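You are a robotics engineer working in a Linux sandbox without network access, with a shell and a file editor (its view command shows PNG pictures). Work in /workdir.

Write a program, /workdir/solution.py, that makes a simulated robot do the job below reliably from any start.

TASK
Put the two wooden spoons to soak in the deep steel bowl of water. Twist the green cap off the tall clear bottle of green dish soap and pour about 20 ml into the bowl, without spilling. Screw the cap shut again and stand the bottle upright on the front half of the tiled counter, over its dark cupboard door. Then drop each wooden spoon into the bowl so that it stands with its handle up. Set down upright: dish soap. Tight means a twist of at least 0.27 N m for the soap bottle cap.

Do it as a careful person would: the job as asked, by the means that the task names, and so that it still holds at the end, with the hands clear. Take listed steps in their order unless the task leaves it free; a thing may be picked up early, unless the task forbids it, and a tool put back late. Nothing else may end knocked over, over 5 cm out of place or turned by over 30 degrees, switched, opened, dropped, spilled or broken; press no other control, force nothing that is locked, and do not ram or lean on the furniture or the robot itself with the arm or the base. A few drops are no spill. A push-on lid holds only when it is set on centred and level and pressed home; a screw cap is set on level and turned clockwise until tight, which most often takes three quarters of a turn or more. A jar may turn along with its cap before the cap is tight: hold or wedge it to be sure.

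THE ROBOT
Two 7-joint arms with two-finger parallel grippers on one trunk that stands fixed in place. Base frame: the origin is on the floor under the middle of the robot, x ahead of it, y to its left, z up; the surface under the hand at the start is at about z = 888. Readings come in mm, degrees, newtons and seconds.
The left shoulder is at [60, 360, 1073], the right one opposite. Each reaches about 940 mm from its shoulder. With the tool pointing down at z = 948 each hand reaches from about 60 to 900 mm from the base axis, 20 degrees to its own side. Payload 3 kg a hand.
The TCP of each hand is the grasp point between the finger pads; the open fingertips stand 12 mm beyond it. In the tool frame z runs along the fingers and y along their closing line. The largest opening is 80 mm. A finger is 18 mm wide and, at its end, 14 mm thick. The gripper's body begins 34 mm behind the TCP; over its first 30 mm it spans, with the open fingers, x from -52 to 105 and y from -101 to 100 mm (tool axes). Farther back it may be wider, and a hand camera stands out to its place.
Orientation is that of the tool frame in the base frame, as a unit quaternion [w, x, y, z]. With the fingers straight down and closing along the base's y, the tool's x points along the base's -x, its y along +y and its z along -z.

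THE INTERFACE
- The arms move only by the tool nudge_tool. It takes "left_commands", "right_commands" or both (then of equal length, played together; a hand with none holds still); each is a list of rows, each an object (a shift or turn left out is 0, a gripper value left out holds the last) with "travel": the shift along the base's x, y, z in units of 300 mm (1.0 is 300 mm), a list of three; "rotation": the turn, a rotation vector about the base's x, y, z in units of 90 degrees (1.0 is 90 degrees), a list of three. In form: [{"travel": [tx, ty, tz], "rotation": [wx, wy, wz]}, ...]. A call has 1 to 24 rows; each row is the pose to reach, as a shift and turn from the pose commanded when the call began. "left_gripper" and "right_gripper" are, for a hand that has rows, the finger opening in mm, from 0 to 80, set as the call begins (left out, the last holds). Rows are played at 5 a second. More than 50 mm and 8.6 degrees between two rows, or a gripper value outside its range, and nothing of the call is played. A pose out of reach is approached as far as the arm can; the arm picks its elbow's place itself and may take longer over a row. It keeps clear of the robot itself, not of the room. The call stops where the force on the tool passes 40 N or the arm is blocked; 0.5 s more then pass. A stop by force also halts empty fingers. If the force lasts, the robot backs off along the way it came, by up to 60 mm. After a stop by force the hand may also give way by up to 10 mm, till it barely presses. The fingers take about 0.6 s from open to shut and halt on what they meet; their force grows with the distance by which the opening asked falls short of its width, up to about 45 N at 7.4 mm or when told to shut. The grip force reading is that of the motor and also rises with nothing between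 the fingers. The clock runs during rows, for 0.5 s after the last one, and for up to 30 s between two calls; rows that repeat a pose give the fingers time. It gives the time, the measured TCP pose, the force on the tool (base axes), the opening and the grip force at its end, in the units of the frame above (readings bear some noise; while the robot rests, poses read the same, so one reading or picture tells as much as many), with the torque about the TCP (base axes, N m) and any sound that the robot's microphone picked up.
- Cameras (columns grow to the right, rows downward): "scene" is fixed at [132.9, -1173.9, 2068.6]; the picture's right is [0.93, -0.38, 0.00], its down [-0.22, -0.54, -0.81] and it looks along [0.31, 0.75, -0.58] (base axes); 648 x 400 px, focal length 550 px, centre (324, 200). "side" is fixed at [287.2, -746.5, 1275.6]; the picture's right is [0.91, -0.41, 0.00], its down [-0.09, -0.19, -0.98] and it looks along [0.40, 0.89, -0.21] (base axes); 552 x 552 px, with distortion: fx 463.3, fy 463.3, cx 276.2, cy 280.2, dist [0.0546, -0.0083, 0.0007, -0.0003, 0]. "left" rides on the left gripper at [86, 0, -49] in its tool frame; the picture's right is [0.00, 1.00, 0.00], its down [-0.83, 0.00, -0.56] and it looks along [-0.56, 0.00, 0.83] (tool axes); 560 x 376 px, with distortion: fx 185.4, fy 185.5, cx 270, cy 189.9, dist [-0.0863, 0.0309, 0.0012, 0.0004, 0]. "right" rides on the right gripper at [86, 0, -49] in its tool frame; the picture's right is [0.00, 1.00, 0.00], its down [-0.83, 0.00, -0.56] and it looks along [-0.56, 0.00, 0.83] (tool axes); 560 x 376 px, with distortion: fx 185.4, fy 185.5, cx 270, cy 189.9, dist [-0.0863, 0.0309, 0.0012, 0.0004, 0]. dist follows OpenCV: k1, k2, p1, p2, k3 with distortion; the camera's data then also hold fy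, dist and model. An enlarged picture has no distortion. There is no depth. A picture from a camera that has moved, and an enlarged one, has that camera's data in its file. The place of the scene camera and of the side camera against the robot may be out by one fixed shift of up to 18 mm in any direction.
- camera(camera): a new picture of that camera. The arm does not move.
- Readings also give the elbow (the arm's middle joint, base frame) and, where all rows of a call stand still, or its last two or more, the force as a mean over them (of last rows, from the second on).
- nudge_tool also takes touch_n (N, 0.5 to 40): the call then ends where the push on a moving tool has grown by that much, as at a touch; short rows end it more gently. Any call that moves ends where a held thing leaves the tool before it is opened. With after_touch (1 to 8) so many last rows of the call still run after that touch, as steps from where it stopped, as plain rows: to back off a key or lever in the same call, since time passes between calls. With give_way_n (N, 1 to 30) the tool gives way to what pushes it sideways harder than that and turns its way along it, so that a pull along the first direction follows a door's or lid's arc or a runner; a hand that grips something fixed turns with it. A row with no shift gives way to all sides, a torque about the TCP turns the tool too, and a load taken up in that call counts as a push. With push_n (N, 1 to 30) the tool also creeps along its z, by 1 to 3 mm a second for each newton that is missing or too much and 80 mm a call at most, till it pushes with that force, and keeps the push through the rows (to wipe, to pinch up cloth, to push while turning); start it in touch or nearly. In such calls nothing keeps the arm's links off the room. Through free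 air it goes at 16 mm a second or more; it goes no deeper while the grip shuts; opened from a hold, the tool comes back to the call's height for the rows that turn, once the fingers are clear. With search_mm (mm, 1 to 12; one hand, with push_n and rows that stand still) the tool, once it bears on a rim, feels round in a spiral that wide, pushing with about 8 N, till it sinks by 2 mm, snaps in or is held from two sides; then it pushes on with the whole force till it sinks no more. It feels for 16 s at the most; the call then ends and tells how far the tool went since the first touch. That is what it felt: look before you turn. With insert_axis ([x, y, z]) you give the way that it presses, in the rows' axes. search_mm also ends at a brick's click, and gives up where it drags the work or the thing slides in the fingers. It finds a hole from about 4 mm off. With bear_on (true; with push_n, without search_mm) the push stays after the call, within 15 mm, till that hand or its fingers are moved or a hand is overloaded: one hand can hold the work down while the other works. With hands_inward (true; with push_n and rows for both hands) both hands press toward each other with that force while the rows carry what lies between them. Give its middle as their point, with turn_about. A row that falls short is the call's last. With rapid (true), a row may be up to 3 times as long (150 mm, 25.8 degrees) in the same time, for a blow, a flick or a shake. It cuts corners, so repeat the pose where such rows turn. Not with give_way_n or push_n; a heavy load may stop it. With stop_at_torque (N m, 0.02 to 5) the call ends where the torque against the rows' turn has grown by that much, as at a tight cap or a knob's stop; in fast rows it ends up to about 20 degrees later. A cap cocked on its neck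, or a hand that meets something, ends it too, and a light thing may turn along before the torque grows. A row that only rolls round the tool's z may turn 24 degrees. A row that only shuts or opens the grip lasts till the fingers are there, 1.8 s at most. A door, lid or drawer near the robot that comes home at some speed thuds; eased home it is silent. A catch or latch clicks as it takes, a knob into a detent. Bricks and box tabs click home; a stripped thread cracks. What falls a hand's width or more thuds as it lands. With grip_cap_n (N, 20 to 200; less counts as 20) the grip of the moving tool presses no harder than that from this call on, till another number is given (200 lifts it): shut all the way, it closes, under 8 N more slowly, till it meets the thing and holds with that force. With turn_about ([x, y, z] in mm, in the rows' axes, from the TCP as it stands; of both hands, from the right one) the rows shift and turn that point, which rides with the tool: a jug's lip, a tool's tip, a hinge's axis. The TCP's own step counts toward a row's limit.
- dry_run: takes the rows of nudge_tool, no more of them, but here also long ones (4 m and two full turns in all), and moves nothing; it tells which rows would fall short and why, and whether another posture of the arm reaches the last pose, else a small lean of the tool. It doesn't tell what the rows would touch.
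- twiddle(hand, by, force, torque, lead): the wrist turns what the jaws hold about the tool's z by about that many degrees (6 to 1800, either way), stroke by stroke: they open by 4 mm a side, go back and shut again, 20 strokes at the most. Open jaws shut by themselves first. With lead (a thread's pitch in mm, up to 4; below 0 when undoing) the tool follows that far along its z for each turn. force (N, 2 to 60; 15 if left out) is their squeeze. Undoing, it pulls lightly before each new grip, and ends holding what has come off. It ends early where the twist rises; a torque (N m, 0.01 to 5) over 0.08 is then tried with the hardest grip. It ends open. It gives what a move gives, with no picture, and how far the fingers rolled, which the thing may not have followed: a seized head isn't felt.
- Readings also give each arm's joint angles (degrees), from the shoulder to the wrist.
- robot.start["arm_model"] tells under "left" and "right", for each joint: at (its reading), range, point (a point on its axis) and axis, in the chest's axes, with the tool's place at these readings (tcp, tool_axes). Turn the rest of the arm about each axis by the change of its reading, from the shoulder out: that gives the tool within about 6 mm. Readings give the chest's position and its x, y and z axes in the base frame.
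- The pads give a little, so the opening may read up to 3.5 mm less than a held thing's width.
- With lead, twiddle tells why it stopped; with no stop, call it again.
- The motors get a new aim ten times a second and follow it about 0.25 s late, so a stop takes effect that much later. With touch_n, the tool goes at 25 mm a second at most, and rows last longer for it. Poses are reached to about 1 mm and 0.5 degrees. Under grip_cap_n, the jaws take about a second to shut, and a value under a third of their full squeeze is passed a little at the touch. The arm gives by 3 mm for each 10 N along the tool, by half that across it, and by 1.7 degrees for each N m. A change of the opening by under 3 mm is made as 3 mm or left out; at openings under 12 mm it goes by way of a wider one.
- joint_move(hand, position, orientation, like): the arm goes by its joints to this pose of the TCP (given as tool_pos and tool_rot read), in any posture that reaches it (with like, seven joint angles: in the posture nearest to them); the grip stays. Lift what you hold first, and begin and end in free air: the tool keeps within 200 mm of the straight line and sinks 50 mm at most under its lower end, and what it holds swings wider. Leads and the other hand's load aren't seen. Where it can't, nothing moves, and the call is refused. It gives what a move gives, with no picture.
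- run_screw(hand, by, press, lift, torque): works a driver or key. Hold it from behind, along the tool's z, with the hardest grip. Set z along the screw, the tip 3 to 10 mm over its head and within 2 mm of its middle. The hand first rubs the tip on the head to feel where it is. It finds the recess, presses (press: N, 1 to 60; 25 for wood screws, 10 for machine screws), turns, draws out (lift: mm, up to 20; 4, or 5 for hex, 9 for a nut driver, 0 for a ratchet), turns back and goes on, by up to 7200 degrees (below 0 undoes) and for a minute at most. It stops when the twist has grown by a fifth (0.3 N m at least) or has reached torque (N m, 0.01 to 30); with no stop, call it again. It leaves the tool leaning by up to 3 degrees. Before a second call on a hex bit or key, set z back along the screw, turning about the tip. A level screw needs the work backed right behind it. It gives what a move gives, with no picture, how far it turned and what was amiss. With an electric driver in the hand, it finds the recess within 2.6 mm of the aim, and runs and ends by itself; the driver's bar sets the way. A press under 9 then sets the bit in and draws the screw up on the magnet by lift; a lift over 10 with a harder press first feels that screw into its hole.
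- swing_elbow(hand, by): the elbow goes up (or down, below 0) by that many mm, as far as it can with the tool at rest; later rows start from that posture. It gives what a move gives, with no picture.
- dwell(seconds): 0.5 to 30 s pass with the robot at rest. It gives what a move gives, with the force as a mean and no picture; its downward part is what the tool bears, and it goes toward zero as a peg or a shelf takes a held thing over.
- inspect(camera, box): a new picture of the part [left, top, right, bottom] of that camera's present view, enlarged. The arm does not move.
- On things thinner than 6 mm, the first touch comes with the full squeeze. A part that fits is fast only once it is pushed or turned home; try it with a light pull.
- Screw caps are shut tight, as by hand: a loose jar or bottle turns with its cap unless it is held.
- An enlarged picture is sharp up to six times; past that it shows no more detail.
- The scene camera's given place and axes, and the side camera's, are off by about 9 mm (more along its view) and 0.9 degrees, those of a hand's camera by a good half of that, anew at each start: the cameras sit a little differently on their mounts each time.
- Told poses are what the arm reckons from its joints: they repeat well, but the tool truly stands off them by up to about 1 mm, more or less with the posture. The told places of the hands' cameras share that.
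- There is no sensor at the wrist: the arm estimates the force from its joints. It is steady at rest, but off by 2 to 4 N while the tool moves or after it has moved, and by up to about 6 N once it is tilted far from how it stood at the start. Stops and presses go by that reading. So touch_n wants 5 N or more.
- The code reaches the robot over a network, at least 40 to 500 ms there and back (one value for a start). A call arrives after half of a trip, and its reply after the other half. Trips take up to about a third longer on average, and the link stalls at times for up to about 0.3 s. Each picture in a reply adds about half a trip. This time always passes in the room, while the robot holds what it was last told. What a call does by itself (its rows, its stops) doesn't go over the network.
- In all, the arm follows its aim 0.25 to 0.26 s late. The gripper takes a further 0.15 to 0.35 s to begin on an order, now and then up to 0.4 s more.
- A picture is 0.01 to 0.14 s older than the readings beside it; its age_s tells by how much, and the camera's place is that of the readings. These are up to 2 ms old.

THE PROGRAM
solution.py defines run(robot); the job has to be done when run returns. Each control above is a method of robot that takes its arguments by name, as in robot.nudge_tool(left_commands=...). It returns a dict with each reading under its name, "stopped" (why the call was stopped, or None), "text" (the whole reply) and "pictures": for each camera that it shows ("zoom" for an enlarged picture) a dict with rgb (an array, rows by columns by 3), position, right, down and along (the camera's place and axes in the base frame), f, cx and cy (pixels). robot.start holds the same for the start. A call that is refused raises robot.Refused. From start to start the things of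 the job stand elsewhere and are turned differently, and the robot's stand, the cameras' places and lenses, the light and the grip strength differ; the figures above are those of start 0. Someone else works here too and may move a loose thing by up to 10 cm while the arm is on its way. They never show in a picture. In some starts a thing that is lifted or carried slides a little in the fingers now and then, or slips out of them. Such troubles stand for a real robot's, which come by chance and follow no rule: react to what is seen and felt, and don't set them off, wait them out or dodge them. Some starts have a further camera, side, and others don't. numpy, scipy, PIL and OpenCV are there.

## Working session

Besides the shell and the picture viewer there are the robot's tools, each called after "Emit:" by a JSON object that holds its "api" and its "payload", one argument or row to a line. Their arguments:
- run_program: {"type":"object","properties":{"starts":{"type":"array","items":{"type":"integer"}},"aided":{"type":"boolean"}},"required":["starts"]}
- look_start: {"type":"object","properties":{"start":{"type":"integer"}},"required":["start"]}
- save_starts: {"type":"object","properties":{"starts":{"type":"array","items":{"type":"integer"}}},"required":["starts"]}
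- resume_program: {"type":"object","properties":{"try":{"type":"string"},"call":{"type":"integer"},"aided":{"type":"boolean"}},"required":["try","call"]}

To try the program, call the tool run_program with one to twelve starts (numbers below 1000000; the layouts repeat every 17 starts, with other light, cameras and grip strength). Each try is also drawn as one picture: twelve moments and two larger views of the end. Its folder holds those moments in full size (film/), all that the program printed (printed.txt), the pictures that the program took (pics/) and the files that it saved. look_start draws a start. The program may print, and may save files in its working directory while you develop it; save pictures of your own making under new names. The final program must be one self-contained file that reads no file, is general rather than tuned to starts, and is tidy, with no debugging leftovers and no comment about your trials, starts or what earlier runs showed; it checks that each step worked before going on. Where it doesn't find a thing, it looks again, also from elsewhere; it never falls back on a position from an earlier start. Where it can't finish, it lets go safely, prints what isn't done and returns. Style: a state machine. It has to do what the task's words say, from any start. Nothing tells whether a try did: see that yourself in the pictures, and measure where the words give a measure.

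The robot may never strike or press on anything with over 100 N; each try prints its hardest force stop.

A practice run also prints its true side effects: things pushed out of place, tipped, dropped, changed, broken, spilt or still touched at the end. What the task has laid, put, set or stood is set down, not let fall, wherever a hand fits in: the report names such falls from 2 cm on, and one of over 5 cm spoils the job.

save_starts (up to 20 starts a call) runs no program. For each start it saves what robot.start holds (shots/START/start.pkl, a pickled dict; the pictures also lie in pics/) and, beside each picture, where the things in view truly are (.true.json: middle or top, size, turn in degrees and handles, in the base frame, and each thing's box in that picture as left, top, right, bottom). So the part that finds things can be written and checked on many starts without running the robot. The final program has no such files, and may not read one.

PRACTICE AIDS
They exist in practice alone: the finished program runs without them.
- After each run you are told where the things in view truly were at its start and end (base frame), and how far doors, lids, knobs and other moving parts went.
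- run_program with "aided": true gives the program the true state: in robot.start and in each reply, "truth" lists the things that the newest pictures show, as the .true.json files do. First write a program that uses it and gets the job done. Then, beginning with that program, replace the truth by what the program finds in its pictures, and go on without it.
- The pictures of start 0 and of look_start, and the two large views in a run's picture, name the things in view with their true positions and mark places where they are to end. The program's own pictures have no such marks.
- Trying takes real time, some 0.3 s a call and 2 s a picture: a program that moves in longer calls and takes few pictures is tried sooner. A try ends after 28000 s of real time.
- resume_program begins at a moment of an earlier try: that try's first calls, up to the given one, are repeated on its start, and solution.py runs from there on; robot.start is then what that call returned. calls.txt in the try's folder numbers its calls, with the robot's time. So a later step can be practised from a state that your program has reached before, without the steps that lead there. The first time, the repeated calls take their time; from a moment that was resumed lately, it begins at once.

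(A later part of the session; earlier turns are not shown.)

```bash
cd /workdir && cat dev/g_plan.py dev/h_ways.py
```

```text
# ---------------------------------------------------------------- arm model and way finding

# Balls (x, y, z, radius) in the tool frame that cover fingers, gripper body, camera and wrist housing.
HAND_BALLS = np.array([(0, y, z, 28) for y in (-75, -38, 0, 38, 75) for z in (-61, -85)]
                      + [(0, -25, -16, 16), (0, 25, -16, 16), (*CAMERA_AT, 22), (50, 0, -72, 14),
                         (0, 0, -135, 50), (-62, 0, -125, 28), (0, 0, -195, 55), (0, 0, -230, 50)], float)
NO_LOAD = np.zeros((0, 4))
ARM_RADII = np.array([58, 52, 42, 45, 62, 66, 66, 65], float)

# Fixed things and the things that stand in the corner, in the counter's frame, as upright prisms:
# x from, x to, y from, y to, height from, height to, and the radius by which the outline is grown.
WORKTOP = np.array([(-180, 500, -1500, 1500, -900, 0, 0)], float)
BASIN = np.array([(-8, 225, -517, -212, 0, 15, 0)], float)    # a load that may touch the counter keeps off it
FURNITURE = np.array([
    (415, 900, -1500, 1500, 0, 1500, 0),      # the wall
    (115, 500, 180, 1500, 0, 1500, 0),        # the side panel
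    (40, 500, 200, 1500, 400, 1500, 0),       # the shelf with the oven
    (-60, 500, 230, 1500, 0, 190, 0),         # things on the next counter
    (250, 500, -1500, -650, 0, 280, 0),       # the back of the next sink
    (185, 270, -362, -362, 0, 90, 15),        # the spout
    (249, 249, -414, -310, 0, 86, 28),        # the taps
    (180, 235, 118, 118, 0, 242, 45),         # the bottles in the corner
    (267, 322, 14, 14, 0, 186, 28),
    (332, 400, 78, 160, 0, 290, 32),
], float)


class Arm:
    """Kinematics of one arm for many postures at once."""

    def __init__(self, start, hand):
        model, chest, chest_axes = start["arm_model"][hand], start["chest position"], np.array(start["chest axes"])
        self.side = 1 if hand == "left" else -1
        self.zero, self.range = np.array(model["at"]), np.array(model["range"])
        self.pivots = chest + np.array([*model["point"], model["tcp"]]) @ chest_axes
        self.spins = np.array(model["axis"]) @ chest_axes
        self.spins /= norm(self.spins)[:, None]
        self.cross = np.cross(np.eye(3), self.spins[:, None])
        self.tool = Rotation.from_matrix((np.array(model["tool_axes"]) @ chest_axes).T).as_matrix()

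    def forward(self, joints):
        """The joints' points with the TCP last, the joints' axes, and the tool's axes."""
        angles = np.radians(joints - self.zero)[..., None, None]
        turns = np.eye(3) + np.sin(angles) * self.cross + (1 - np.cos(angles)) * (self.cross @ self.cross)
        points, spins, axes = [np.tile(self.pivots[0], (len(joints), 1))], [], np.eye(3)
        for i in range(7):
            axes = axes @ turns[:, i]
            spins.append(axes @ self.spins[i])
            points.append(points[-1] + axes @ (self.pivots[i + 1] - self.pivots[i]))
        return np.stack(points, 1), np.stack(spins, 1), axes @ self.tool

    def follow(self, joints, poses):
        """The nearest postures that reach the poses, and how far they miss them."""
        goal = axes_of(poses)
        joints = np.c_[joints[:, :3], np.maximum(joints[:, 3], 33), joints[:, 4:]]    # a stretched elbow bends the usual way
        for step in range(4):
            points, spins, axes = self.forward(joints)
            miss = np.c_[(poses[:, :3] - points[:, 7]) / 300, np.cross(axes, goal, axis=1).sum(2) / 2]
            if step == 3:
                return joints, norm(miss) * 300
            jacobian = np.concatenate([np.cross(spins, points[:, 7:] - points[:, :7]) / 300, spins], 2)
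            square = jacobian.transpose(0, 2, 1) @ jacobian + 2e-3 * np.eye(6)
            joints = joints + np.degrees(jacobian @ np.linalg.solve(square, miss[..., None]))[..., 0]

    def slack(self, joints):
        """How many degrees the posture keeps from the joints' limits and from a stretched elbow."""
        limits = np.minimum(joints - self.range[:, 0], self.range[:, 1] - joints).min(-1)
        return np.minimum(limits, joints[..., 3] - 30)

    def balls(self, joints, load=NO_LOAD):
        """Centres and radii of balls that cover the arm, the hand and its load."""
        points, spins, axes = self.forward(joints)
        elbow, wrist, aside = points[:, 3], points[:, 4], self.side * spins[:, 5]
        forearm = wrist - elbow
        arm = np.stack([wrist, wrist - 75 * aside, elbow + 0.75 * forearm - 70 * aside,
                        elbow + 0.55 * forearm - 40 * aside, elbow + 0.35 * forearm,
                        elbow - 45 * spins[:, 3], elbow + 45 * spins[:, 3], (points[:, 1] + points[:, 2]) / 2], 1)
        held = np.concatenate([np.broadcast_to(part, (len(joints), *part.shape[-2:])) for part in (HAND_BALLS, load)], 1)
        centres = points[:, 7:] + held[..., :3] @ axes.transpose(0, 2, 1)
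        return np.concatenate([arm, centres], 1), np.c_[np.tile(ARM_RADII, (len(joints), 1)), held[..., 3]]


def prism_distance(points, prisms):
    """From each point to the nearest prism; below 0 inside one."""
    points, prisms = points.astype(np.float32)[..., None], prisms.astype(np.float32).T
    x, y, z = (np.maximum(prisms[2 * i] - points[..., i, :], points[..., i, :] - prisms[2 * i + 1]) for i in range(3))
    flat = np.hypot(np.maximum(x, 0), np.maximum(y, 0)) + np.minimum(np.maximum(x, y), 0) - prisms[6]
    return (np.hypot(np.maximum(flat, 0), np.maximum(z, 0)) + np.minimum(np.maximum(flat, z), 0)).min(-1, initial=1e3)


class Ways:
    """Candidate ways of one hand, followed side by side; those that fail drop out as they go.

    A way's merit is 1 with ample room and joint range all along it, and 0 at the least that will do.
    A hand that stands cramped at the start may go on if it gains room.
    """

    def __init__(self, planner, hand, pose, joints):
        self.planner, self.hand, self.arm = planner, hand, planner.arms[hand]
        self.start_pose, self.start_joints = pose, joints[None]
        self.notes = {"pose": pose[None], "joints": joints[None], "merit": np.ones(1)}

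    def __getitem__(self, name):
        return self.notes[name]

    def __len__(self):
        return len(self["merit"])

    def note(self, **values):
        self.notes.update({name: np.array(value) for name, value in values.items()})

    def keep(self, which):
        self.notes = {name: values[which] for name, values in self.notes.items()}

    def branch(self, **options):
        """Split each way into one for every combination of the options."""
        which, *values = choices(np.arange(len(self)), *options.values())
        self.keep(which)
        self.note(**dict(zip(options, values)))

    def turn_to(self, yaw):
        """Split each way into the turns left and right to a yaw (noted as "yaw")."""
        self.note(yaw=self["pose"][:, 3] + (yaw - self["pose"][:, 3]) % 360)
        self.branch(round_about=(0, -360))
        self.note(yaw=self["yaw"] + self["round_about"])
        self.keep(abs(self["yaw"] - self["pose"][:, 3]) < 300)

    def go(self, name, poses, load=None, ignore=(), spare=()):
        """Extend each way in a straight line to its pose, which is noted under name.

        Things named in ignore count neither for the arm nor for its load; those in spare count for the arm alone.
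        """
        self.note(**{name: np.broadcast_to(poses, (len(self), 5)), "origin": self["pose"]})
        if not len(self):
            return
        count = len(between(self["pose"], self[name], 35.0, 12.0))
        cramped = 12 - self.planner.room(self.hand, self.start_joints, NO_LOAD, ignore, spare)[0]
        least_slack = min(8, self.arm.slack(self.start_joints)[0] - 3)
        for share in np.arange(1, count + 1) / count:
            pose = self["origin"] + share * (self[name] - self["origin"])
            joints, miss = self.arm.follow(self["joints"], pose)
            room = self.planner.room(self.hand, joints, NO_LOAD if load is None else self[load], ignore, spare)
            room += np.maximum(cramped - norm(pose[:, :3] - self.start_pose[:3]) / 8, 0)
            merit = np.min([self["merit"], (room - 6) / 30, (self.arm.slack(joints) - least_slack) / 20, 2 - miss], 0)
            self.note(pose=pose, joints=joints, merit=merit)
            self.keep(merit > 0)
            if not len(self):
                return

    def rank(self, bonus, count):
        """Keep the count best ways, the best first."""
        self.keep(np.argsort(-(self["merit"] + bonus), kind="stable")[:count])

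    def best_of_each(self, name):
        """Of ranked ways that share a value of this note, keep the best one."""
        self.keep(np.sort(np.unique(self[name], return_index=True)[1]))

    def first(self):
        return {name: values[0] for name, values in self.notes.items()}


class Planner:
    """What stands where, and how much room a posture leaves."""

    def __init__(self, rig, start, counter):
        self.rig, self.counter = rig, counter
        self.arms = {hand: Arm(start, hand) for hand in HANDS}
        self.things = {"furniture": FURNITURE, "basin": BASIN}

    def put(self, name, *columns):
        """Note a thing as upright cylinders, each (point on its top, length, radius)."""
        tops = [(*self.counter.local(top), length, radius) for top, length, radius in columns]
        self.things[name] = np.reshape([(x, x, y, y, h - length, h, radius) for x, y, h, length, radius in tops], (-1, 7))

    def put_spoons(self, name, spoons):
        self.put(name, *[(point + 9 * UP, 18, 9) for spoon in spoons for point in spoon.at(np.linspace(20, SPOON - 6, 12))])

    def ways(self, hand):
        return Ways(self, hand, self.rig.pose(hand), self.rig.joints(hand))

    def room(self, hand, joints, load, ignore, spare):
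        centres, radii = self.arms[hand].balls(joints, load)
        local, own = self.counter.local(centres), len(ARM_RADII) + len(HAND_BALLS)
        rooms = [3 * (prism_distance(local[:, :own], WORKTOP) - radii[:, :own])]    # its height is sure: less room will do
        for part, skipped in ((slice(own), (*ignore, "basin")), (slice(own, None), (*ignore, *spare))):
            prisms = np.concatenate([prisms for name, prisms in self.things.items() if name not in skipped])
            rooms.append(prism_distance(local[:, part], prisms) - radii[:, part])
        if "other hand" not in ignore:
            other = HANDS[hand == "left"]
            others, sizes = (values[0] for values in self.arms[other].balls(self.rig.joints(other)[None]))
            rooms.append((spatial.distance.cdist(centres.reshape(-1, 3), others) - sizes).min(1).reshape(radii.shape) - radii)
        return np.concatenate(rooms, 1).min(1)


# ---------------------------------------------------------------- the ways that the job needs

WAIST, SHORT = 100.0, 8.0           # the bottle is held this high, the TCP this far short of its axis
LIP = np.array([162.0, 0.0, 20.0])  # the lower edge of its mouth in the tool frame
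BOTTLE_BALLS = np.array([(x, 0, SHORT, r) for x, r in ((-65, 42), (0, 34), (60, 37), (110, 30), (150, 15))], float)
CAP_GRIP = 262.0


def route(ways, target, **options):
    """Extend the ways to a pose, straight or by way of higher ground nearer the robot."""
    ways.note(target=np.broadcast_to(target, (len(ways), 5)))
    ways.turn_to(ways["target"][:, 3])
    ways.branch(level=(0, 1130, 1240, 1340), nearer=(0, 150))
    ways.note(target=pose_at(ways["target"][:, :3], ways["yaw"], ways["target"][:, 4]))
    for name, end in (("up", "pose"), ("over", "target")):
        via = ways[end].copy()
        via[:, 0] -= ways["nearer"] * (name == "over")
        via[:, 2] = np.maximum(via[:, 2], ways["level"])
        ways.go(name, via, **options)
    ways.go("end", ways["target"], **options)
    ways.rank(-ways["level"] / 8000 - ways["nearer"] / 1000, len(ways))


def carry_ways(planner, foot, place, twist):
    """The left hand, from over the bottle, takes it by the cap to a place and turns it by twist."""
    ways = planner.ways("left")
    ways.branch(share=(0, 0.5, 1))
    yaw = ways["pose"][:, 3] - ways["share"] * twist
    ways.note(first=yaw, last=yaw + twist)
    for name, point, height, yaw in (("hover", foot, 75, "first"), ("grip", foot, 0, "first"),
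                                     ("put", place, 0, "last"), ("off", place, 75, "last")):
        ways.go(name, pose_at(point + (CAP_GRIP + height) * UP, ways[yaw]), ignore=("bottle",))
    ways.rank(-ways["share"] / 10, 1)
    return ways


def hold_ways(ways, foot, azimuth):
    """The right hand comes level to the bottle's waist."""
    ways.note(foot=foot, azimuth=azimuth)
    ways.turn_to(ways["azimuth"] - 180)
    for name, back, height, lean in (("high", 230, 230, -50), ("before", 85, WAIST, -90), ("hold", SHORT, WAIST, -90)):
        point = ways["foot"] - back * heading(ways["azimuth"]) + height * UP
        ways.go(name, pose_at(point, ways["yaw"], lean), ignore=("bottle", "other hand"))


def pour_pose(lip, yaw, tilt):
    return carrying(LIP, lip, yaw, tilt - 90)


def pour_ways(ways, bowl, ignore=()):
    """The held bottle goes up, over to the bowl, and tips about its lip."""
    ways.branch(aim=np.arange(80, 125, 10))
    ways.note(load=np.tile(BOTTLE_BALLS, (len(ways), 1, 1)),
              yaw=ways["pose"][:, 3] + wrap(ways["aim"] - 180 - ways["pose"][:, 3]),
              lip=bowl.centre - 15 * heading(ways["aim"]) + [-15, 0, 60])
    options = {"load": "load", "ignore": ("bottle", *ignore), "spare": ("basin", "bowl", "flat spoons")}
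    ways.go("lifted", moved(ways["pose"], 50 * UP), **options)
    for name, shift, tilt in (("away", (-100, 150, 250), 20), ("near", (-125, 30, 170), 50),
                              ("ready", (0, 0, 40), 80), ("level", (0, 0, 0), 92), ("tipped", (0, 0, 0), 112)):
        ways.go(name, pour_pose(ways["lip"] + shift, ways["yaw"], tilt), **options)


def gauge_poses(foot, azimuth):
    """Poses from which the left camera sees the soap's level, the best first."""
    rise, aside, distance, aim = choices((30, 38, 46), (10, 25, 40), (300, 250), (0, 6))
    yaw = azimuth - 90 - aside
    eye = foot + distance[:, None] * (np.sin(np.radians(rise))[:, None] * UP - np.cos(np.radians(rise))[:, None] * heading(yaw))
    return carrying(CAMERA_AT, eye + 10 * UP, yaw, 56 - rise - aim)


def gauge_ways(planner, foot, azimuth, ignore=()):
    """The left hand goes from over the bottle to where it can read the level."""
    ways, poses = planner.ways("left"), gauge_poses(foot, azimuth)
    ways.go("above", pose_at(foot + (CAP_GRIP + 60) * UP, ways["pose"][0, 3]), ignore=ignore)
    ways.branch(index=np.arange(len(poses)))
    ways.turn_to(poses[ways["index"], 3])
    ways.note(gauge=pose_at(poses[ways["index"], :3], ways["yaw"], poses[ways["index"], 4]))
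    ways.go("aside", pose_at(at_height(ways["gauge"], foot[2] + CAP_GRIP + 40), ways["yaw"]), ignore=ignore)
    ways.go("gauge", ways["gauge"], ignore=ignore)
    ways.rank(-ways["index"] / 30, 1)
    return ways


def free_places(counter, spoons):
    """Places over the cupboard door that are clear of the spoons, and how well each keeps out of the arms' way."""
    x, y = choices(np.arange(-70, 71, 20), np.arange(-50, 91, 20))
    places, clear = counter.place(x, y), np.ones(len(x), bool)
    for spoon in spoons:
        clear &= spatial.distance.cdist(places, spoon.at(np.linspace(0, SPOON, 30))).min(1) > 70
    return places[clear], (y - 0.5 * x)[clear] / 200


def plan_work(planner, bowl, spoons):
    """Choose where and how turned the bottle stands while it is open. Returns its foot and azimuth."""
    ways, (places, worth) = planner.ways("right"), free_places(planner.counter, spoons)
    ways.branch(index=np.arange(len(places)), azimuth=np.arange(50, 95, 10))
    hold_ways(ways, places[ways["index"]], ways["azimuth"])
    ways.rank(0.5 * worth[ways["index"]], 120)
    pour_ways(ways, bowl, ("other hand",))
    ways.rank(0.5 * worth[ways["index"]], len(ways))
    best = (-np.inf, None, None)
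    ways.best_of_each("index")
    for i in range(min(len(ways), 30)):
        gauge = gauge_ways(planner, ways["foot"][i], ways["azimuth"][i], ("other hand", "bottle"))
        if len(gauge):
            merit = min(ways["merit"][i], gauge["merit"][0]) + 0.5 * worth[ways["index"][i]] - gauge["index"][0] / 30
            if merit > best[0]:
                best = (merit, ways["foot"][i], ways["azimuth"][i])
        if best[0] > ways["merit"][i] + 0.5 * worth[ways["index"][i]] - 0.1:
            break
    if best[1] is None:
        raise Trouble("there is no place where both hands can work on the bottle")
    return best[1:]
```

```bash
cd /workdir && cat dev/i_ways.py; sed -n 1,270p dev/j_job.py
```

```text
# ---------------------------------------------------------------- the ways with a spoon

HOVER = 110.0                        # a spoon is looked at from this far over its grip
DROPS = (16.0, 58.0)                 # it is let go this high over the bowl's bottom, or over one with a spoon on it
BALANCE = 135.0                      # its middle of mass lies this far behind its tip
HANDY = np.array([450.0, -250.0])    # where the right hand has the most ways of taking it
OPEN_COUNTER = (-40.0, -120.0)       # in the counter's frame


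def skimming(rake):
    """The TCP's height with the fingertips just clear of the counter."""
    return 1.5 + 12 * np.cos(np.radians(rake)) + 9 * abs(np.sin(np.radians(rake)))


def spoon_balls(tip, way):
    """Balls that lie within a spoon, from its tip and direction."""
    distances, radii = np.array([22.0, 55, 100, 140, 180, 220, 260, 292]), [8, 8, 0, 0, 0, 0, 0, 0]
    centres = tip[..., None, :] - distances[:, None] * way[..., None, :]
    return vector(*np.moveaxis(centres, -1, 0), radii)


def spoon_pose(ways, tip, way):
    """The poses in which the spoon, held as noted in the ways, has this tip and direction."""
    yaw = azimuth_of(way) + 90 * (1 - ways["flip"])
    pitch = np.degrees(np.arcsin(way[..., 2] / norm(way)))
    return carrying(ways["tip"], tip, yaw, ways["flip"] * (ways["rake"] + pitch))


def aim_at(ways, name, poses):
    """Note the poses under name, once for each way round to their yaw."""
    ways.note(**{name: poses})
    ways.turn_to(ways[name][:, 3])
    ways.note(**{name: pose_at(ways[name][:, :3], ways["yaw"], ways[name][:, 4])})


def grip_ways(planner, hand, spoon, backs, rakes):
    """A hand takes a spoon by the handle: back from the tip, raked toward the head, its camera to either end."""
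    ways = planner.ways(hand)
    ways.branch(back=backs, flip=(1, -1), rake=rakes)
    ways.keep(ways["flip"] * ways["rake"] < 16)
    cos, sin, flip = np.cos(np.radians(ways["rake"])), np.sin(np.radians(ways["rake"])), ways["flip"]
    way = vector(-flip * cos, 0, sin)
    over = skimming(ways["rake"]) - HANDLE / 2
    tip = over[:, None] * vector(flip * sin, 0, cos) + ways["back"][:, None] * way
    ways.note(tip=tip, load=spoon_balls(tip, way), kind=np.arange(len(ways)))
    route(ways, moved(spoon_pose(ways, spoon.tip, spoon.way), HOVER * UP))
    ways.best_of_each("kind")
    ways.go("grip", moved(ways["pose"], -HOVER * UP))
    return ways


def soak_ways(planner, hand, spoon, bowl, choosy):
    """A spoon is taken near the end of its handle and goes head first into the bowl, to lean on the rim.

    It stands steeper, and stays so, on the high side of a tilted bowl, and should not lean toward the taps:
    choosy allows no other side. It touches nothing while it is held, as a light push rocks the bowl.
    """
    ways = grip_ways(planner, hand, spoon, (205, 230, 250, 270), (-15, 0, 12, 22))
    ways.go("lifted", moved(ways["pose"], 60 * UP))
    ways.go("raised", moved(ways["pose"], 130 * UP))
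    ways.branch(side=np.arange(0, 360, 15), gap=(20, 50))
    if choosy:
        rise, leaning = heading(ways["side"]) @ bowl.axes[2], leaning_spoon(bowl, ways["side"], -45)
        room = prism_distance(planner.counter.local(spoon_balls(leaning.tip, leaning.way)[..., :3]), FURNITURE)
        ways.keep((rise >= 0.4 * rise.max(initial=0) - 0.02) & (room.min(1) > 18))
    out = heading(ways["side"]) @ bowl.axes.T
    tip, rim = bowl.bottom - 12 * out + DROPS[0] * UP, bowl.centre + (RIM_RADIUS - ways["gap"][:, None]) * out
    crowding = sum(np.clip(1 - prism_distance(planner.counter.local(bowl.centre + radius * out), planner.things[name]) / room, 0, 1)
                   for name, radius, room in (("standing spoons", 90, 50), ("flat spoons", 150, 170)))
    ways.note(flaw=crowding / 2 + 2 * (0.15 - out[:, 2]) + ways["gap"] / 120)
    aim_at(ways, "soak", spoon_pose(ways, tip, tip - rim))
    ways.go("above", moved(ways["soak"], (BOWL_DEPTH + 50) * UP), load="load")
    drop = DROPS[len(planner.things["standing spoons"]) > 0]
    ways.go("soak", moved(ways["soak"], (drop - DROPS[0]) * UP), load="load", spare=("basin", "bowl", "standing spoons"))
    ways.go("clear", moved(ways["soak"], -70 * axes_of(ways["soak"])[..., 2]))
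    ways.note(worth=-ways["flaw"] - abs(ways["rake"]) / 100 - ways["back"] / 250)
    ways.rank(ways["worth"], 1)
    return ways


def lying_places(planner, tried):
    """Tips and directions with which a spoon would lie flat on free counter, unlike those tried."""
    counter = planner.counter
    x, y, yaw = choices((-95, -40, 20, 80), (-70, -115, -160, -240, -330), np.arange(0, 360, 30))
    ways = heading(yaw + counter.yaw)
    tips = counter.place(x, y, HANDLE / 2) + ways * SPOON / 2
    local = counter.local(spoon_balls(tips, ways)[..., :3])
    free = (inside(local[..., 0], local[..., 1], TILES, 8) & ~inside(local[..., 0], local[..., 1], SINK, -15)).all(1)
    free &= prism_distance(local, np.concatenate(list(planner.things.values()))).min(1) > 45
    for spoon in tried:
        free &= norm(tips - spoon.tip) + norm(tips - SPOON * ways - spoon.at(SPOON)) > 110
    return tips[free], ways[free]


def shift_ways(planner, hand, spoon, bowl, tried):
    """A spoon is taken anywhere along its handle and laid nearer: carried if the grip is firm, else drawn along."""
    ways = grip_ways(planner, hand, spoon, (100, 135, 180, 230, 270), (-45, -30, -15, 0, 15, 30, 45))
    ways.note(lift=np.where(abs(ways["back"] - BALANCE) * (abs(ways["rake"]) - 15) < 1100, 55, 8))
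    ways.note(ease=ways["lift"] / 200 - abs(ways["rake"]) / 150 - abs(ways["back"] - BALANCE) / 700)
    ways.rank(ways["ease"], 14)
    ways.go("lifted", moved(ways["pose"], ways["lift"][:, None] * UP))
    ways.branch(draw=(0, 120, 240))
    inward = spoon.way * np.sign(spoon.way @ (planner.counter.place(*OPEN_COUNTER) - spoon.at(SPOON / 2)))
    ways.go("drawn", moved(ways["pose"], np.outer(ways["draw"], inward)), load="load")
    tips, directions = lying_places(planner, tried)
    ways.branch(index=np.arange(len(tips)))
    aim_at(ways, "put", spoon_pose(ways, tips[ways["index"]], directions[ways["index"]]))
    ways.go("brought", moved(ways["put"], ways["lift"][:, None] * UP), load="load")
    ways.go("put", ways["put"])
    ways.go("clear", moved(ways["put"], 90 * UP))
    handles = (tips - 230 * directions)[ways["index"], :2]
    ways.note(worth=ways["ease"] + 2 * np.minimum(ways["merit"], 0.5) - norm(handles - HANDY) / 300
              - abs(ways["put"][:, 3] - ways["grip"][:, 3]) / 600)
    ways.rank(ways["worth"], len(ways))
    ways.best_of_each("index")
    for i, index in enumerate(ways["index"][:8]):    # the best place from which it goes into the bowl with ease
        then = soak_ways(planner, "right", Spoon(tips[index], directions[index]), bowl, True)
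        if len(then) and then["merit"][0] > 0.5:
            ways["worth"][i] += 1
            break
    ways.rank(ways["worth"], 1)
    return ways


def nudge_ways(planner, hand, spoon):
    """The shut fingers go behind a spoon's handle and draw it sideways, toward open counter."""
    ways, push = planner.ways(hand), np.cross(UP, spoon.way)
    push *= np.sign(push @ (planner.counter.place(*OPEN_COUNTER) - spoon.at(SPOON / 2)))
    ways.branch(back=(110, 150, 180, 205, 230, 280), flip=(1, -1), rake=(0, 12, 22, 40), twist=(-25, 0, 25))
    ways.note(kind=np.arange(len(ways)))
    point = at_height(spoon.at(ways["back"]) - 24 * push, TOP + 1 + skimming(ways["rake"]))
    yaw = azimuth_of(push) + 90 * (1 + ways["flip"]) + ways["twist"]
    route(ways, pose_at(point + HOVER * UP, yaw, ways["flip"] * ways["rake"]))
    ways.best_of_each("kind")
    ways.go("grip", moved(ways["pose"], -HOVER * UP))
    ways.go("drawn", moved(ways["pose"], 100 * push))
    ways.go("clear", moved(ways["pose"], 90 * UP))
    ways.note(worth=ways["back"] / 400 - abs(ways["twist"]) / 200)
    ways.rank(ways["worth"], 1)
    return ways


def plan_step(planner, bowl, spoon, others, standing, tried):
    """The best way to get on with a spoon, with the state that takes it, the hand and the spoon; or None."""
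    planner.put_spoons("flat spoons", others)
    planner.put_spoons("standing spoons", standing)
    for state, least, find in (("soak_spoon", 0.25, lambda hand: soak_ways(planner, hand, spoon, bowl, len(tried) < 3)),
                               ("shift_spoon", 0.0, lambda hand: shift_ways(planner, hand, spoon, bowl, [spoon, *tried])),
                               ("soak_spoon", 0.0, lambda hand: soak_ways(planner, hand, spoon, bowl, False)),
                               ("nudge_spoon", 0.0, lambda hand: nudge_ways(planner, hand, spoon))):
        steps = [dict(ways.first(), state=state, hand=ways.hand, spoon=spoon) for ways in map(find, HANDS)
                 if len(ways) and ways["merit"][0] > least]
        if steps:
            return max(steps, key=lambda step: step["merit"] + step["worth"])
    return None


def plan_spoons(planner, bowl, spoons, standing, tried):
    """The next step: with the nearer spoon, unless its handle, standing in the bowl, would bar the way to the other."""
    near, *others = sorted(spoons, key=lambda spoon: spoon.at(SPOON / 2)[0])
    step = plan_step(planner, bowl, near, others, standing, tried)
    if others and (step is None or step["state"] == "soak_spoon"):
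        later = step and plan_step(planner, bowl, others[0], [], [leaning_spoon(bowl, step["side"], -30)], tried)
        if not later or later["merit"] < 0.2:
            first = plan_step(planner, bowl, others[0], [near], standing, tried)
            if first and (not later or first["merit"] > later["merit"] + 0.1):
                step = first
    if step is None:
        raise Trouble("no hand can get at a spoon")
    return step


# ---------------------------------------------------------------- the job

DOSE, SHORTFALL = 20.0, 2.5          # the soap to pour, and by how much it may fall short
CAP_WIDTH, WAIST_WIDTH, PITCH = 30.4, 38.6, 3.3
CAP_YAW = -45.0                      # the left hand's yaw over the bottle
GOAL = ((-95.0, 95.0), (-105.0, 125.0))    # where the bottle's axis stands well over the cupboard door
DIP, KEPT = 110.0, 19.0              # the bottle's tilt in a dip, and the soap that stays in it at that tilt
FLOW, FLOW_PER_ROW = 0.07, 0.11      # the rest decays by this in the dip itself, and for each row that it is held
VIEWPOINTS = np.array([(0, 0, 0), (0, 55, -15), (-35, -45, 25), (-55, 25, 0)], float)    # shifts for a new look

# After trouble in a state: the state that tries again, and the one that follows when patience has run out.
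PATIENCE = 6
REMEDIES = {
    "get_bearings": ("get_bearings", "report"),
    "survey": ("survey", "park_hands"),
    "place_bottle": ("free_hands", "free_hands"),
    "hold_bottle": ("free_hands", "free_hands"),
    "open_bottle": ("open_bottle", "free_hands"),
    "gauge_soap": ("gauge_soap", "close_bottle"),
    "pour": ("bring_back", "bring_back"),
    "bring_back": ("bring_back", "free_hands"),
    "close_bottle": ("open_bottle", "free_hands"),
    "stand_bottle": ("free_hands", "free_hands"),
    "choose_spoon": ("survey", "park_hands"),
    "soak_spoon": ("free_hands", "free_hands"),
    "shift_spoon": ("free_hands", "free_hands"),
    "nudge_spoon": ("free_hands", "free_hands"),
    "free_hands": ("free_hands", "report"),
    "park_hands": ("report", "report"),
}


class Job:
    """Each state is a method that returns the name of the next one, or raises Trouble."""

    def __init__(self, robot):
        self.start, self.rig = robot.start, Rig(robot)
        self.eyes = Eyes(self.rig)
        self.troubles, self.given_up = dict.fromkeys(REMEDIES, 0), False
        self.counter = self.planner = self.bowl = self.foot = None
        self.work = self.hold = self.label = self.seat = self.ahead = self.gauge = self.step = None
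        self.way_back = {}    # for a hand that holds something: poses that lead to where it can set it down
        self.full = self.left = self.expected = None
        self.dips, self.steeper, self.shut = 0, 0.0, True
        self.spoons, self.standing, self.tried = [], [], []
        self.steps = 0

    def work_through(self, state):
        while state:
            try:
                state = getattr(self, state)()
            except (Trouble, self.rig.robot.Refused) as trouble:
                print(f"{state.replace('_', ' ')}: {trouble}")
                self.troubles[state] += 1
                worn_out = self.troubles[state] > PATIENCE
                self.given_up |= worn_out
                state = REMEDIES[state][worn_out]

    def poured(self):
        return self.full - self.left if self.dips else 0.0

    def dosed(self):
        return self.poured() > DOSE - SHORTFALL

    def bottle_stands(self):
        return self.foot is not None and inside(*self.counter.local(self.foot)[:2], GOAL)

    # ------------------------------------------------------------ moving and looking about

    def travel(self, hand, pose, ignore=()):
        """Go to a pose by a free way. A hand that is hemmed in takes a step up and aside first."""
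        for aside, rise in (((0,), (0,)), ((-70, 0, 70), (30, 70))):
            ways = self.planner.ways(hand)
            ways.branch(x=aside, y=aside, z=rise)
            ways.go("aside", moved(ways["pose"], vector(ways["x"], ways["y"], ways["z"])), ignore=ignore)
            route(ways, pose, ignore=ignore)
            if len(ways):
                way = ways.first()
                return self.rig.reach(hand, way["aside"], way["up"], way["over"], way["end"])
        raise Trouble(f"no free way for the {hand} hand")

    def lower_first(self):
        return sorted(HANDS, key=lambda hand: self.rig.pose(hand)[2])

    def park(self):
        x = min(330, self.counter.origin[0] - 130)
        for hand in self.lower_first():
            self.travel(hand, pose_at([x, 400 if hand == "left" else -450, 1300]))

    def viewpoint(self, *states):
        """A shift that differs after each trouble in these states."""
        return VIEWPOINTS[sum(self.troubles[state] for state in states) % len(VIEWPOINTS)]

    def lookout(self, hand):
        shift = self.viewpoint("get_bearings", "survey", "choose_spoon")
        return pose_at(self.counter.place(-60, -90 if hand == "left" else -400, 350) + shift)

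    def look_over(self, hand, *areas):
        """Enlarged pictures of parts of the counter."""
        return [self.eyes.zoom(hand, self.counter.place(*choices(*area))) for area in areas]

    def sink_view(self):
        return self.eyes.zoom("right", corners(self.counter.place(*np.mean(SINK, 1), 70), [160, 180, 70]))

    def note_bowl(self, bowl):
        self.bowl = bowl
        self.planner.put("bowl", (bowl.centre + 15 * UP, 100, RIM_RADIUS + 5))

    def note_bottle(self, foot):
        self.foot = foot
        self.planner.put("bottle", (foot + 215 * UP, 215, 40), (foot + 280 * UP, 70, 22))

    def rest_of_way_back(self, hand):
        way = self.way_back[hand]
        return way[np.argmin(norm(np.array(way)[:, :3] - self.rig.pose(hand)[:3])):]

    def release(self, hand, width):
        """Open the fingers, a little at first if they hold something."""
        if self.way_back.pop(hand, None) and self.rig.width(hand) + 12 < width:
            self.rig.grip(hand, self.rig.width(hand) + 6)
        self.rig.grip(hand, width)

    def let_go(self, hand, width, back):
        """Open the fingers and draw them back along their length."""
        self.release(hand, width)
        self.rig.shift(hand, -back * self.rig.tool(hand)[1][:, 2], step=15)

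    def get_bearings(self):
        if self.troubles["get_bearings"]:
            self.rig.move("right", pose_at([480, -250, 1330] + 2 * self.viewpoint("get_bearings")))
        counter, match = find_counter(self.eyes.whole("right"))
        if match < 0.6:
            raise Trouble("the counter is not to be seen")
        self.counter, self.planner = counter, Planner(self.rig, self.start, counter)
        for hand in ("right", "left"):
            self.travel(hand, self.lookout(hand))
            if not self.eyes.calibrate(hand):
                raise Trouble(f"the {hand} camera does not show its fingers")
        counter, match = find_counter(self.eyes.whole("right"))
        if match > 0.6:
            self.counter = self.planner.counter = counter
        return "survey"

    def survey(self):
        """See where everything is now, and go on with the first step that is not done."""
        for hand in self.lower_first():
            self.travel(hand, self.lookout(hand))
            if abs(self.rig.joints(hand)[2]) > 25:    # the upper arm has rolled: raise the elbow
                self.rig.call("swing_elbow", hand=hand, by=300)
        views = [self.eyes.whole(hand) for hand in HANDS]
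        for hand, view in zip(HANDS, views):
            view.tiles = self.eyes.tiles[hand] = tile_colour(view, self.counter)
        foot = find_foot(views, self.counter.origin, 220)
        if foot is None:
            raise Trouble("the soap bottle is not to be seen standing")
        self.note_bottle(foot)
        view = self.sink_view()
        bowl, match = find_bowl(view, self.counter)
        if match < 0.4:
            raise Trouble("the bowl is not to be seen")
        self.note_bowl(bowl)
        self.standing, self.spoons = find_standing(view, bowl), []
        if len(self.standing) < 2:
            views = self.look_over("left", ((-150, 130), (-260, 170)), ((100, 415), (-340, 130)))
            views += self.look_over("right", ((-150, 60), (-645, -160)), ((50, 415), (-645, -120)))
            self.spoons = find_spoons(views, self.counter, 2 - len(self.standing))
        self.planner.put_spoons("flat spoons", self.spoons)
        self.planner.put_spoons("standing spoons", self.standing)
        if not self.dosed():
            self.work = plan_work(self.planner, self.bowl, self.spoons)
            return "place_bottle"
        if not self.bottle_stands():
            return "stand_bottle"
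        return "choose_spoon" if len(self.standing) < 2 else "park_hands"

    # ------------------------------------------------------------ the shut bottle

    def look_at_cap(self, yaw=CAP_YAW):
        """Hover over the cap, following it if it has been moved, and note where the bottle stands."""
        for _ in range(4):
            self.travel("left", pose_at(self.foot + (CAP_GRIP + 75) * UP, yaw), ignore=("bottle",))
            view = self.eyes.zoom("left", corners(self.foot + CAP_GRIP * UP, [34, 34, 10]))
            foot, match = find_cap(view, self.foot, 20)
            if match > 0.6 and norm(foot - self.foot) < 12:
                self.note_bottle(foot)
                return view
            if match <= 0.6:
                foot, match = find_cap(self.eyes.whole("left"), self.foot, 130)
            if match < 0.25:
                break
            self.note_bottle(foot)
        raise Trouble("the cap is not to be seen")

    def look_at_bottle(self):
        """Note where the bottle stands. Returns the azimuth that its label faces away from."""
        top = self.look_at_cap()
        yaw, match = find_yaw(self.eyes.zoom("left", corners(self.foot + 10 * UP, [58, 58, 10])), self.foot)
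        if match < 0.4:
            raise Trouble("the bottle's foot is not to be seen")
        return find_front(top, self.foot, yaw)

    def cap_in_place(self):
        """Whether the left hand, where it is, sees the cap as last noted."""
        foot, match = find_cap(self.eyes.zoom("left", corners(self.foot + CAP_GRIP * UP, [34, 34, 10])), self.foot, 20)
        return match > 0.35 and norm(foot - self.foot) < 6

    def holds_cap(self):
        return "left" in self.way_back and abs(self.rig.width("left") - CAP_WIDTH) < 2.5

    def take_cap(self):
        rig, pose = self.rig, pose_at(self.foot + CAP_GRIP * UP, self.rig.pose("left")[3])
        rig.reach("left", moved(pose, 30 * UP), left_gripper=70.0, step=15)
        if not rig.move("left", pose, touch_n=8) and self.cap_in_place():
            rig.grip("left", 0)
            self.way_back["left"] = [moved(pose, 28 * UP), pose]
        if not self.holds_cap():
            self.let_go("left", 70, 70)
            raise Trouble("the fingers missed the cap")

    def carry_bottle(self, place, twist):
        """Lift the shut bottle by its cap, and set it down at a place, turned by twist."""
        rig, ways = self.rig, carry_ways(self.planner, self.foot, place, twist)
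        if not len(ways):
            raise Trouble("the left hand can't carry the bottle")
        way = ways.first()
        if abs(way["grip"][3] - rig.pose("left")[3]) > 3:
            self.look_at_cap(way["grip"][3])
        self.take_cap()
        start = rig.pose("left")
        path = np.linspace(self.foot, place, 12)
        spoons = [spoon.at(np.linspace(0, SPOON, 30)) for spoon in self.spoons]
        lift = 28 if spoons and spatial.distance.cdist(path, np.concatenate(spoons)).min() < 70 else 12
        end = pose_at(place + CAP_GRIP * UP, start[3] + twist)
        rig.reach("left", moved(start, lift * UP), step=8)
        rig.reach("left", moved(end, lift * UP), step=15, swing=7)
        rig.move("left", moved(end, -1 * UP), step=3, touch_n=6)
        self.note_bottle(place)
        self.let_go("left", 70, 70)

    def place_bottle(self):
        place, azimuth = self.work
        for _ in range(5):
            twist = wrap(azimuth - self.look_at_bottle())
            if norm(self.foot - place) < 10 and abs(twist) < 5:
                self.work = (self.foot, azimuth - twist)
                return "hold_bottle"
            self.carry_bottle(place, twist)
        raise Trouble("the bottle does not stay where it is put")

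    def grip_waist(self):
        if abs(self.rig.grip("right", 0) - WAIST_WIDTH) > 3:
            raise Trouble("the fingers missed the bottle's waist")
        self.way_back["right"] = [self.hold]

    def hold_bottle(self):
        rig, (place, azimuth) = self.rig, self.work
        ways = self.planner.ways("right")
        hold_ways(ways, place[None], [azimuth])
        if not len(ways):
            raise Trouble("the right hand can't reach the bottle")
        way = ways.first()
        self.hold, self.seat, self.ahead = way["hold"], None, None
        rig.reach("right", way["high"], right_gripper=80.0)
        for name in ("before", "hold"):
            rig.reach("right", way[name], step=20)
            if not self.cap_in_place():
                raise Trouble("the bottle has been moved")
        self.grip_waist()
```

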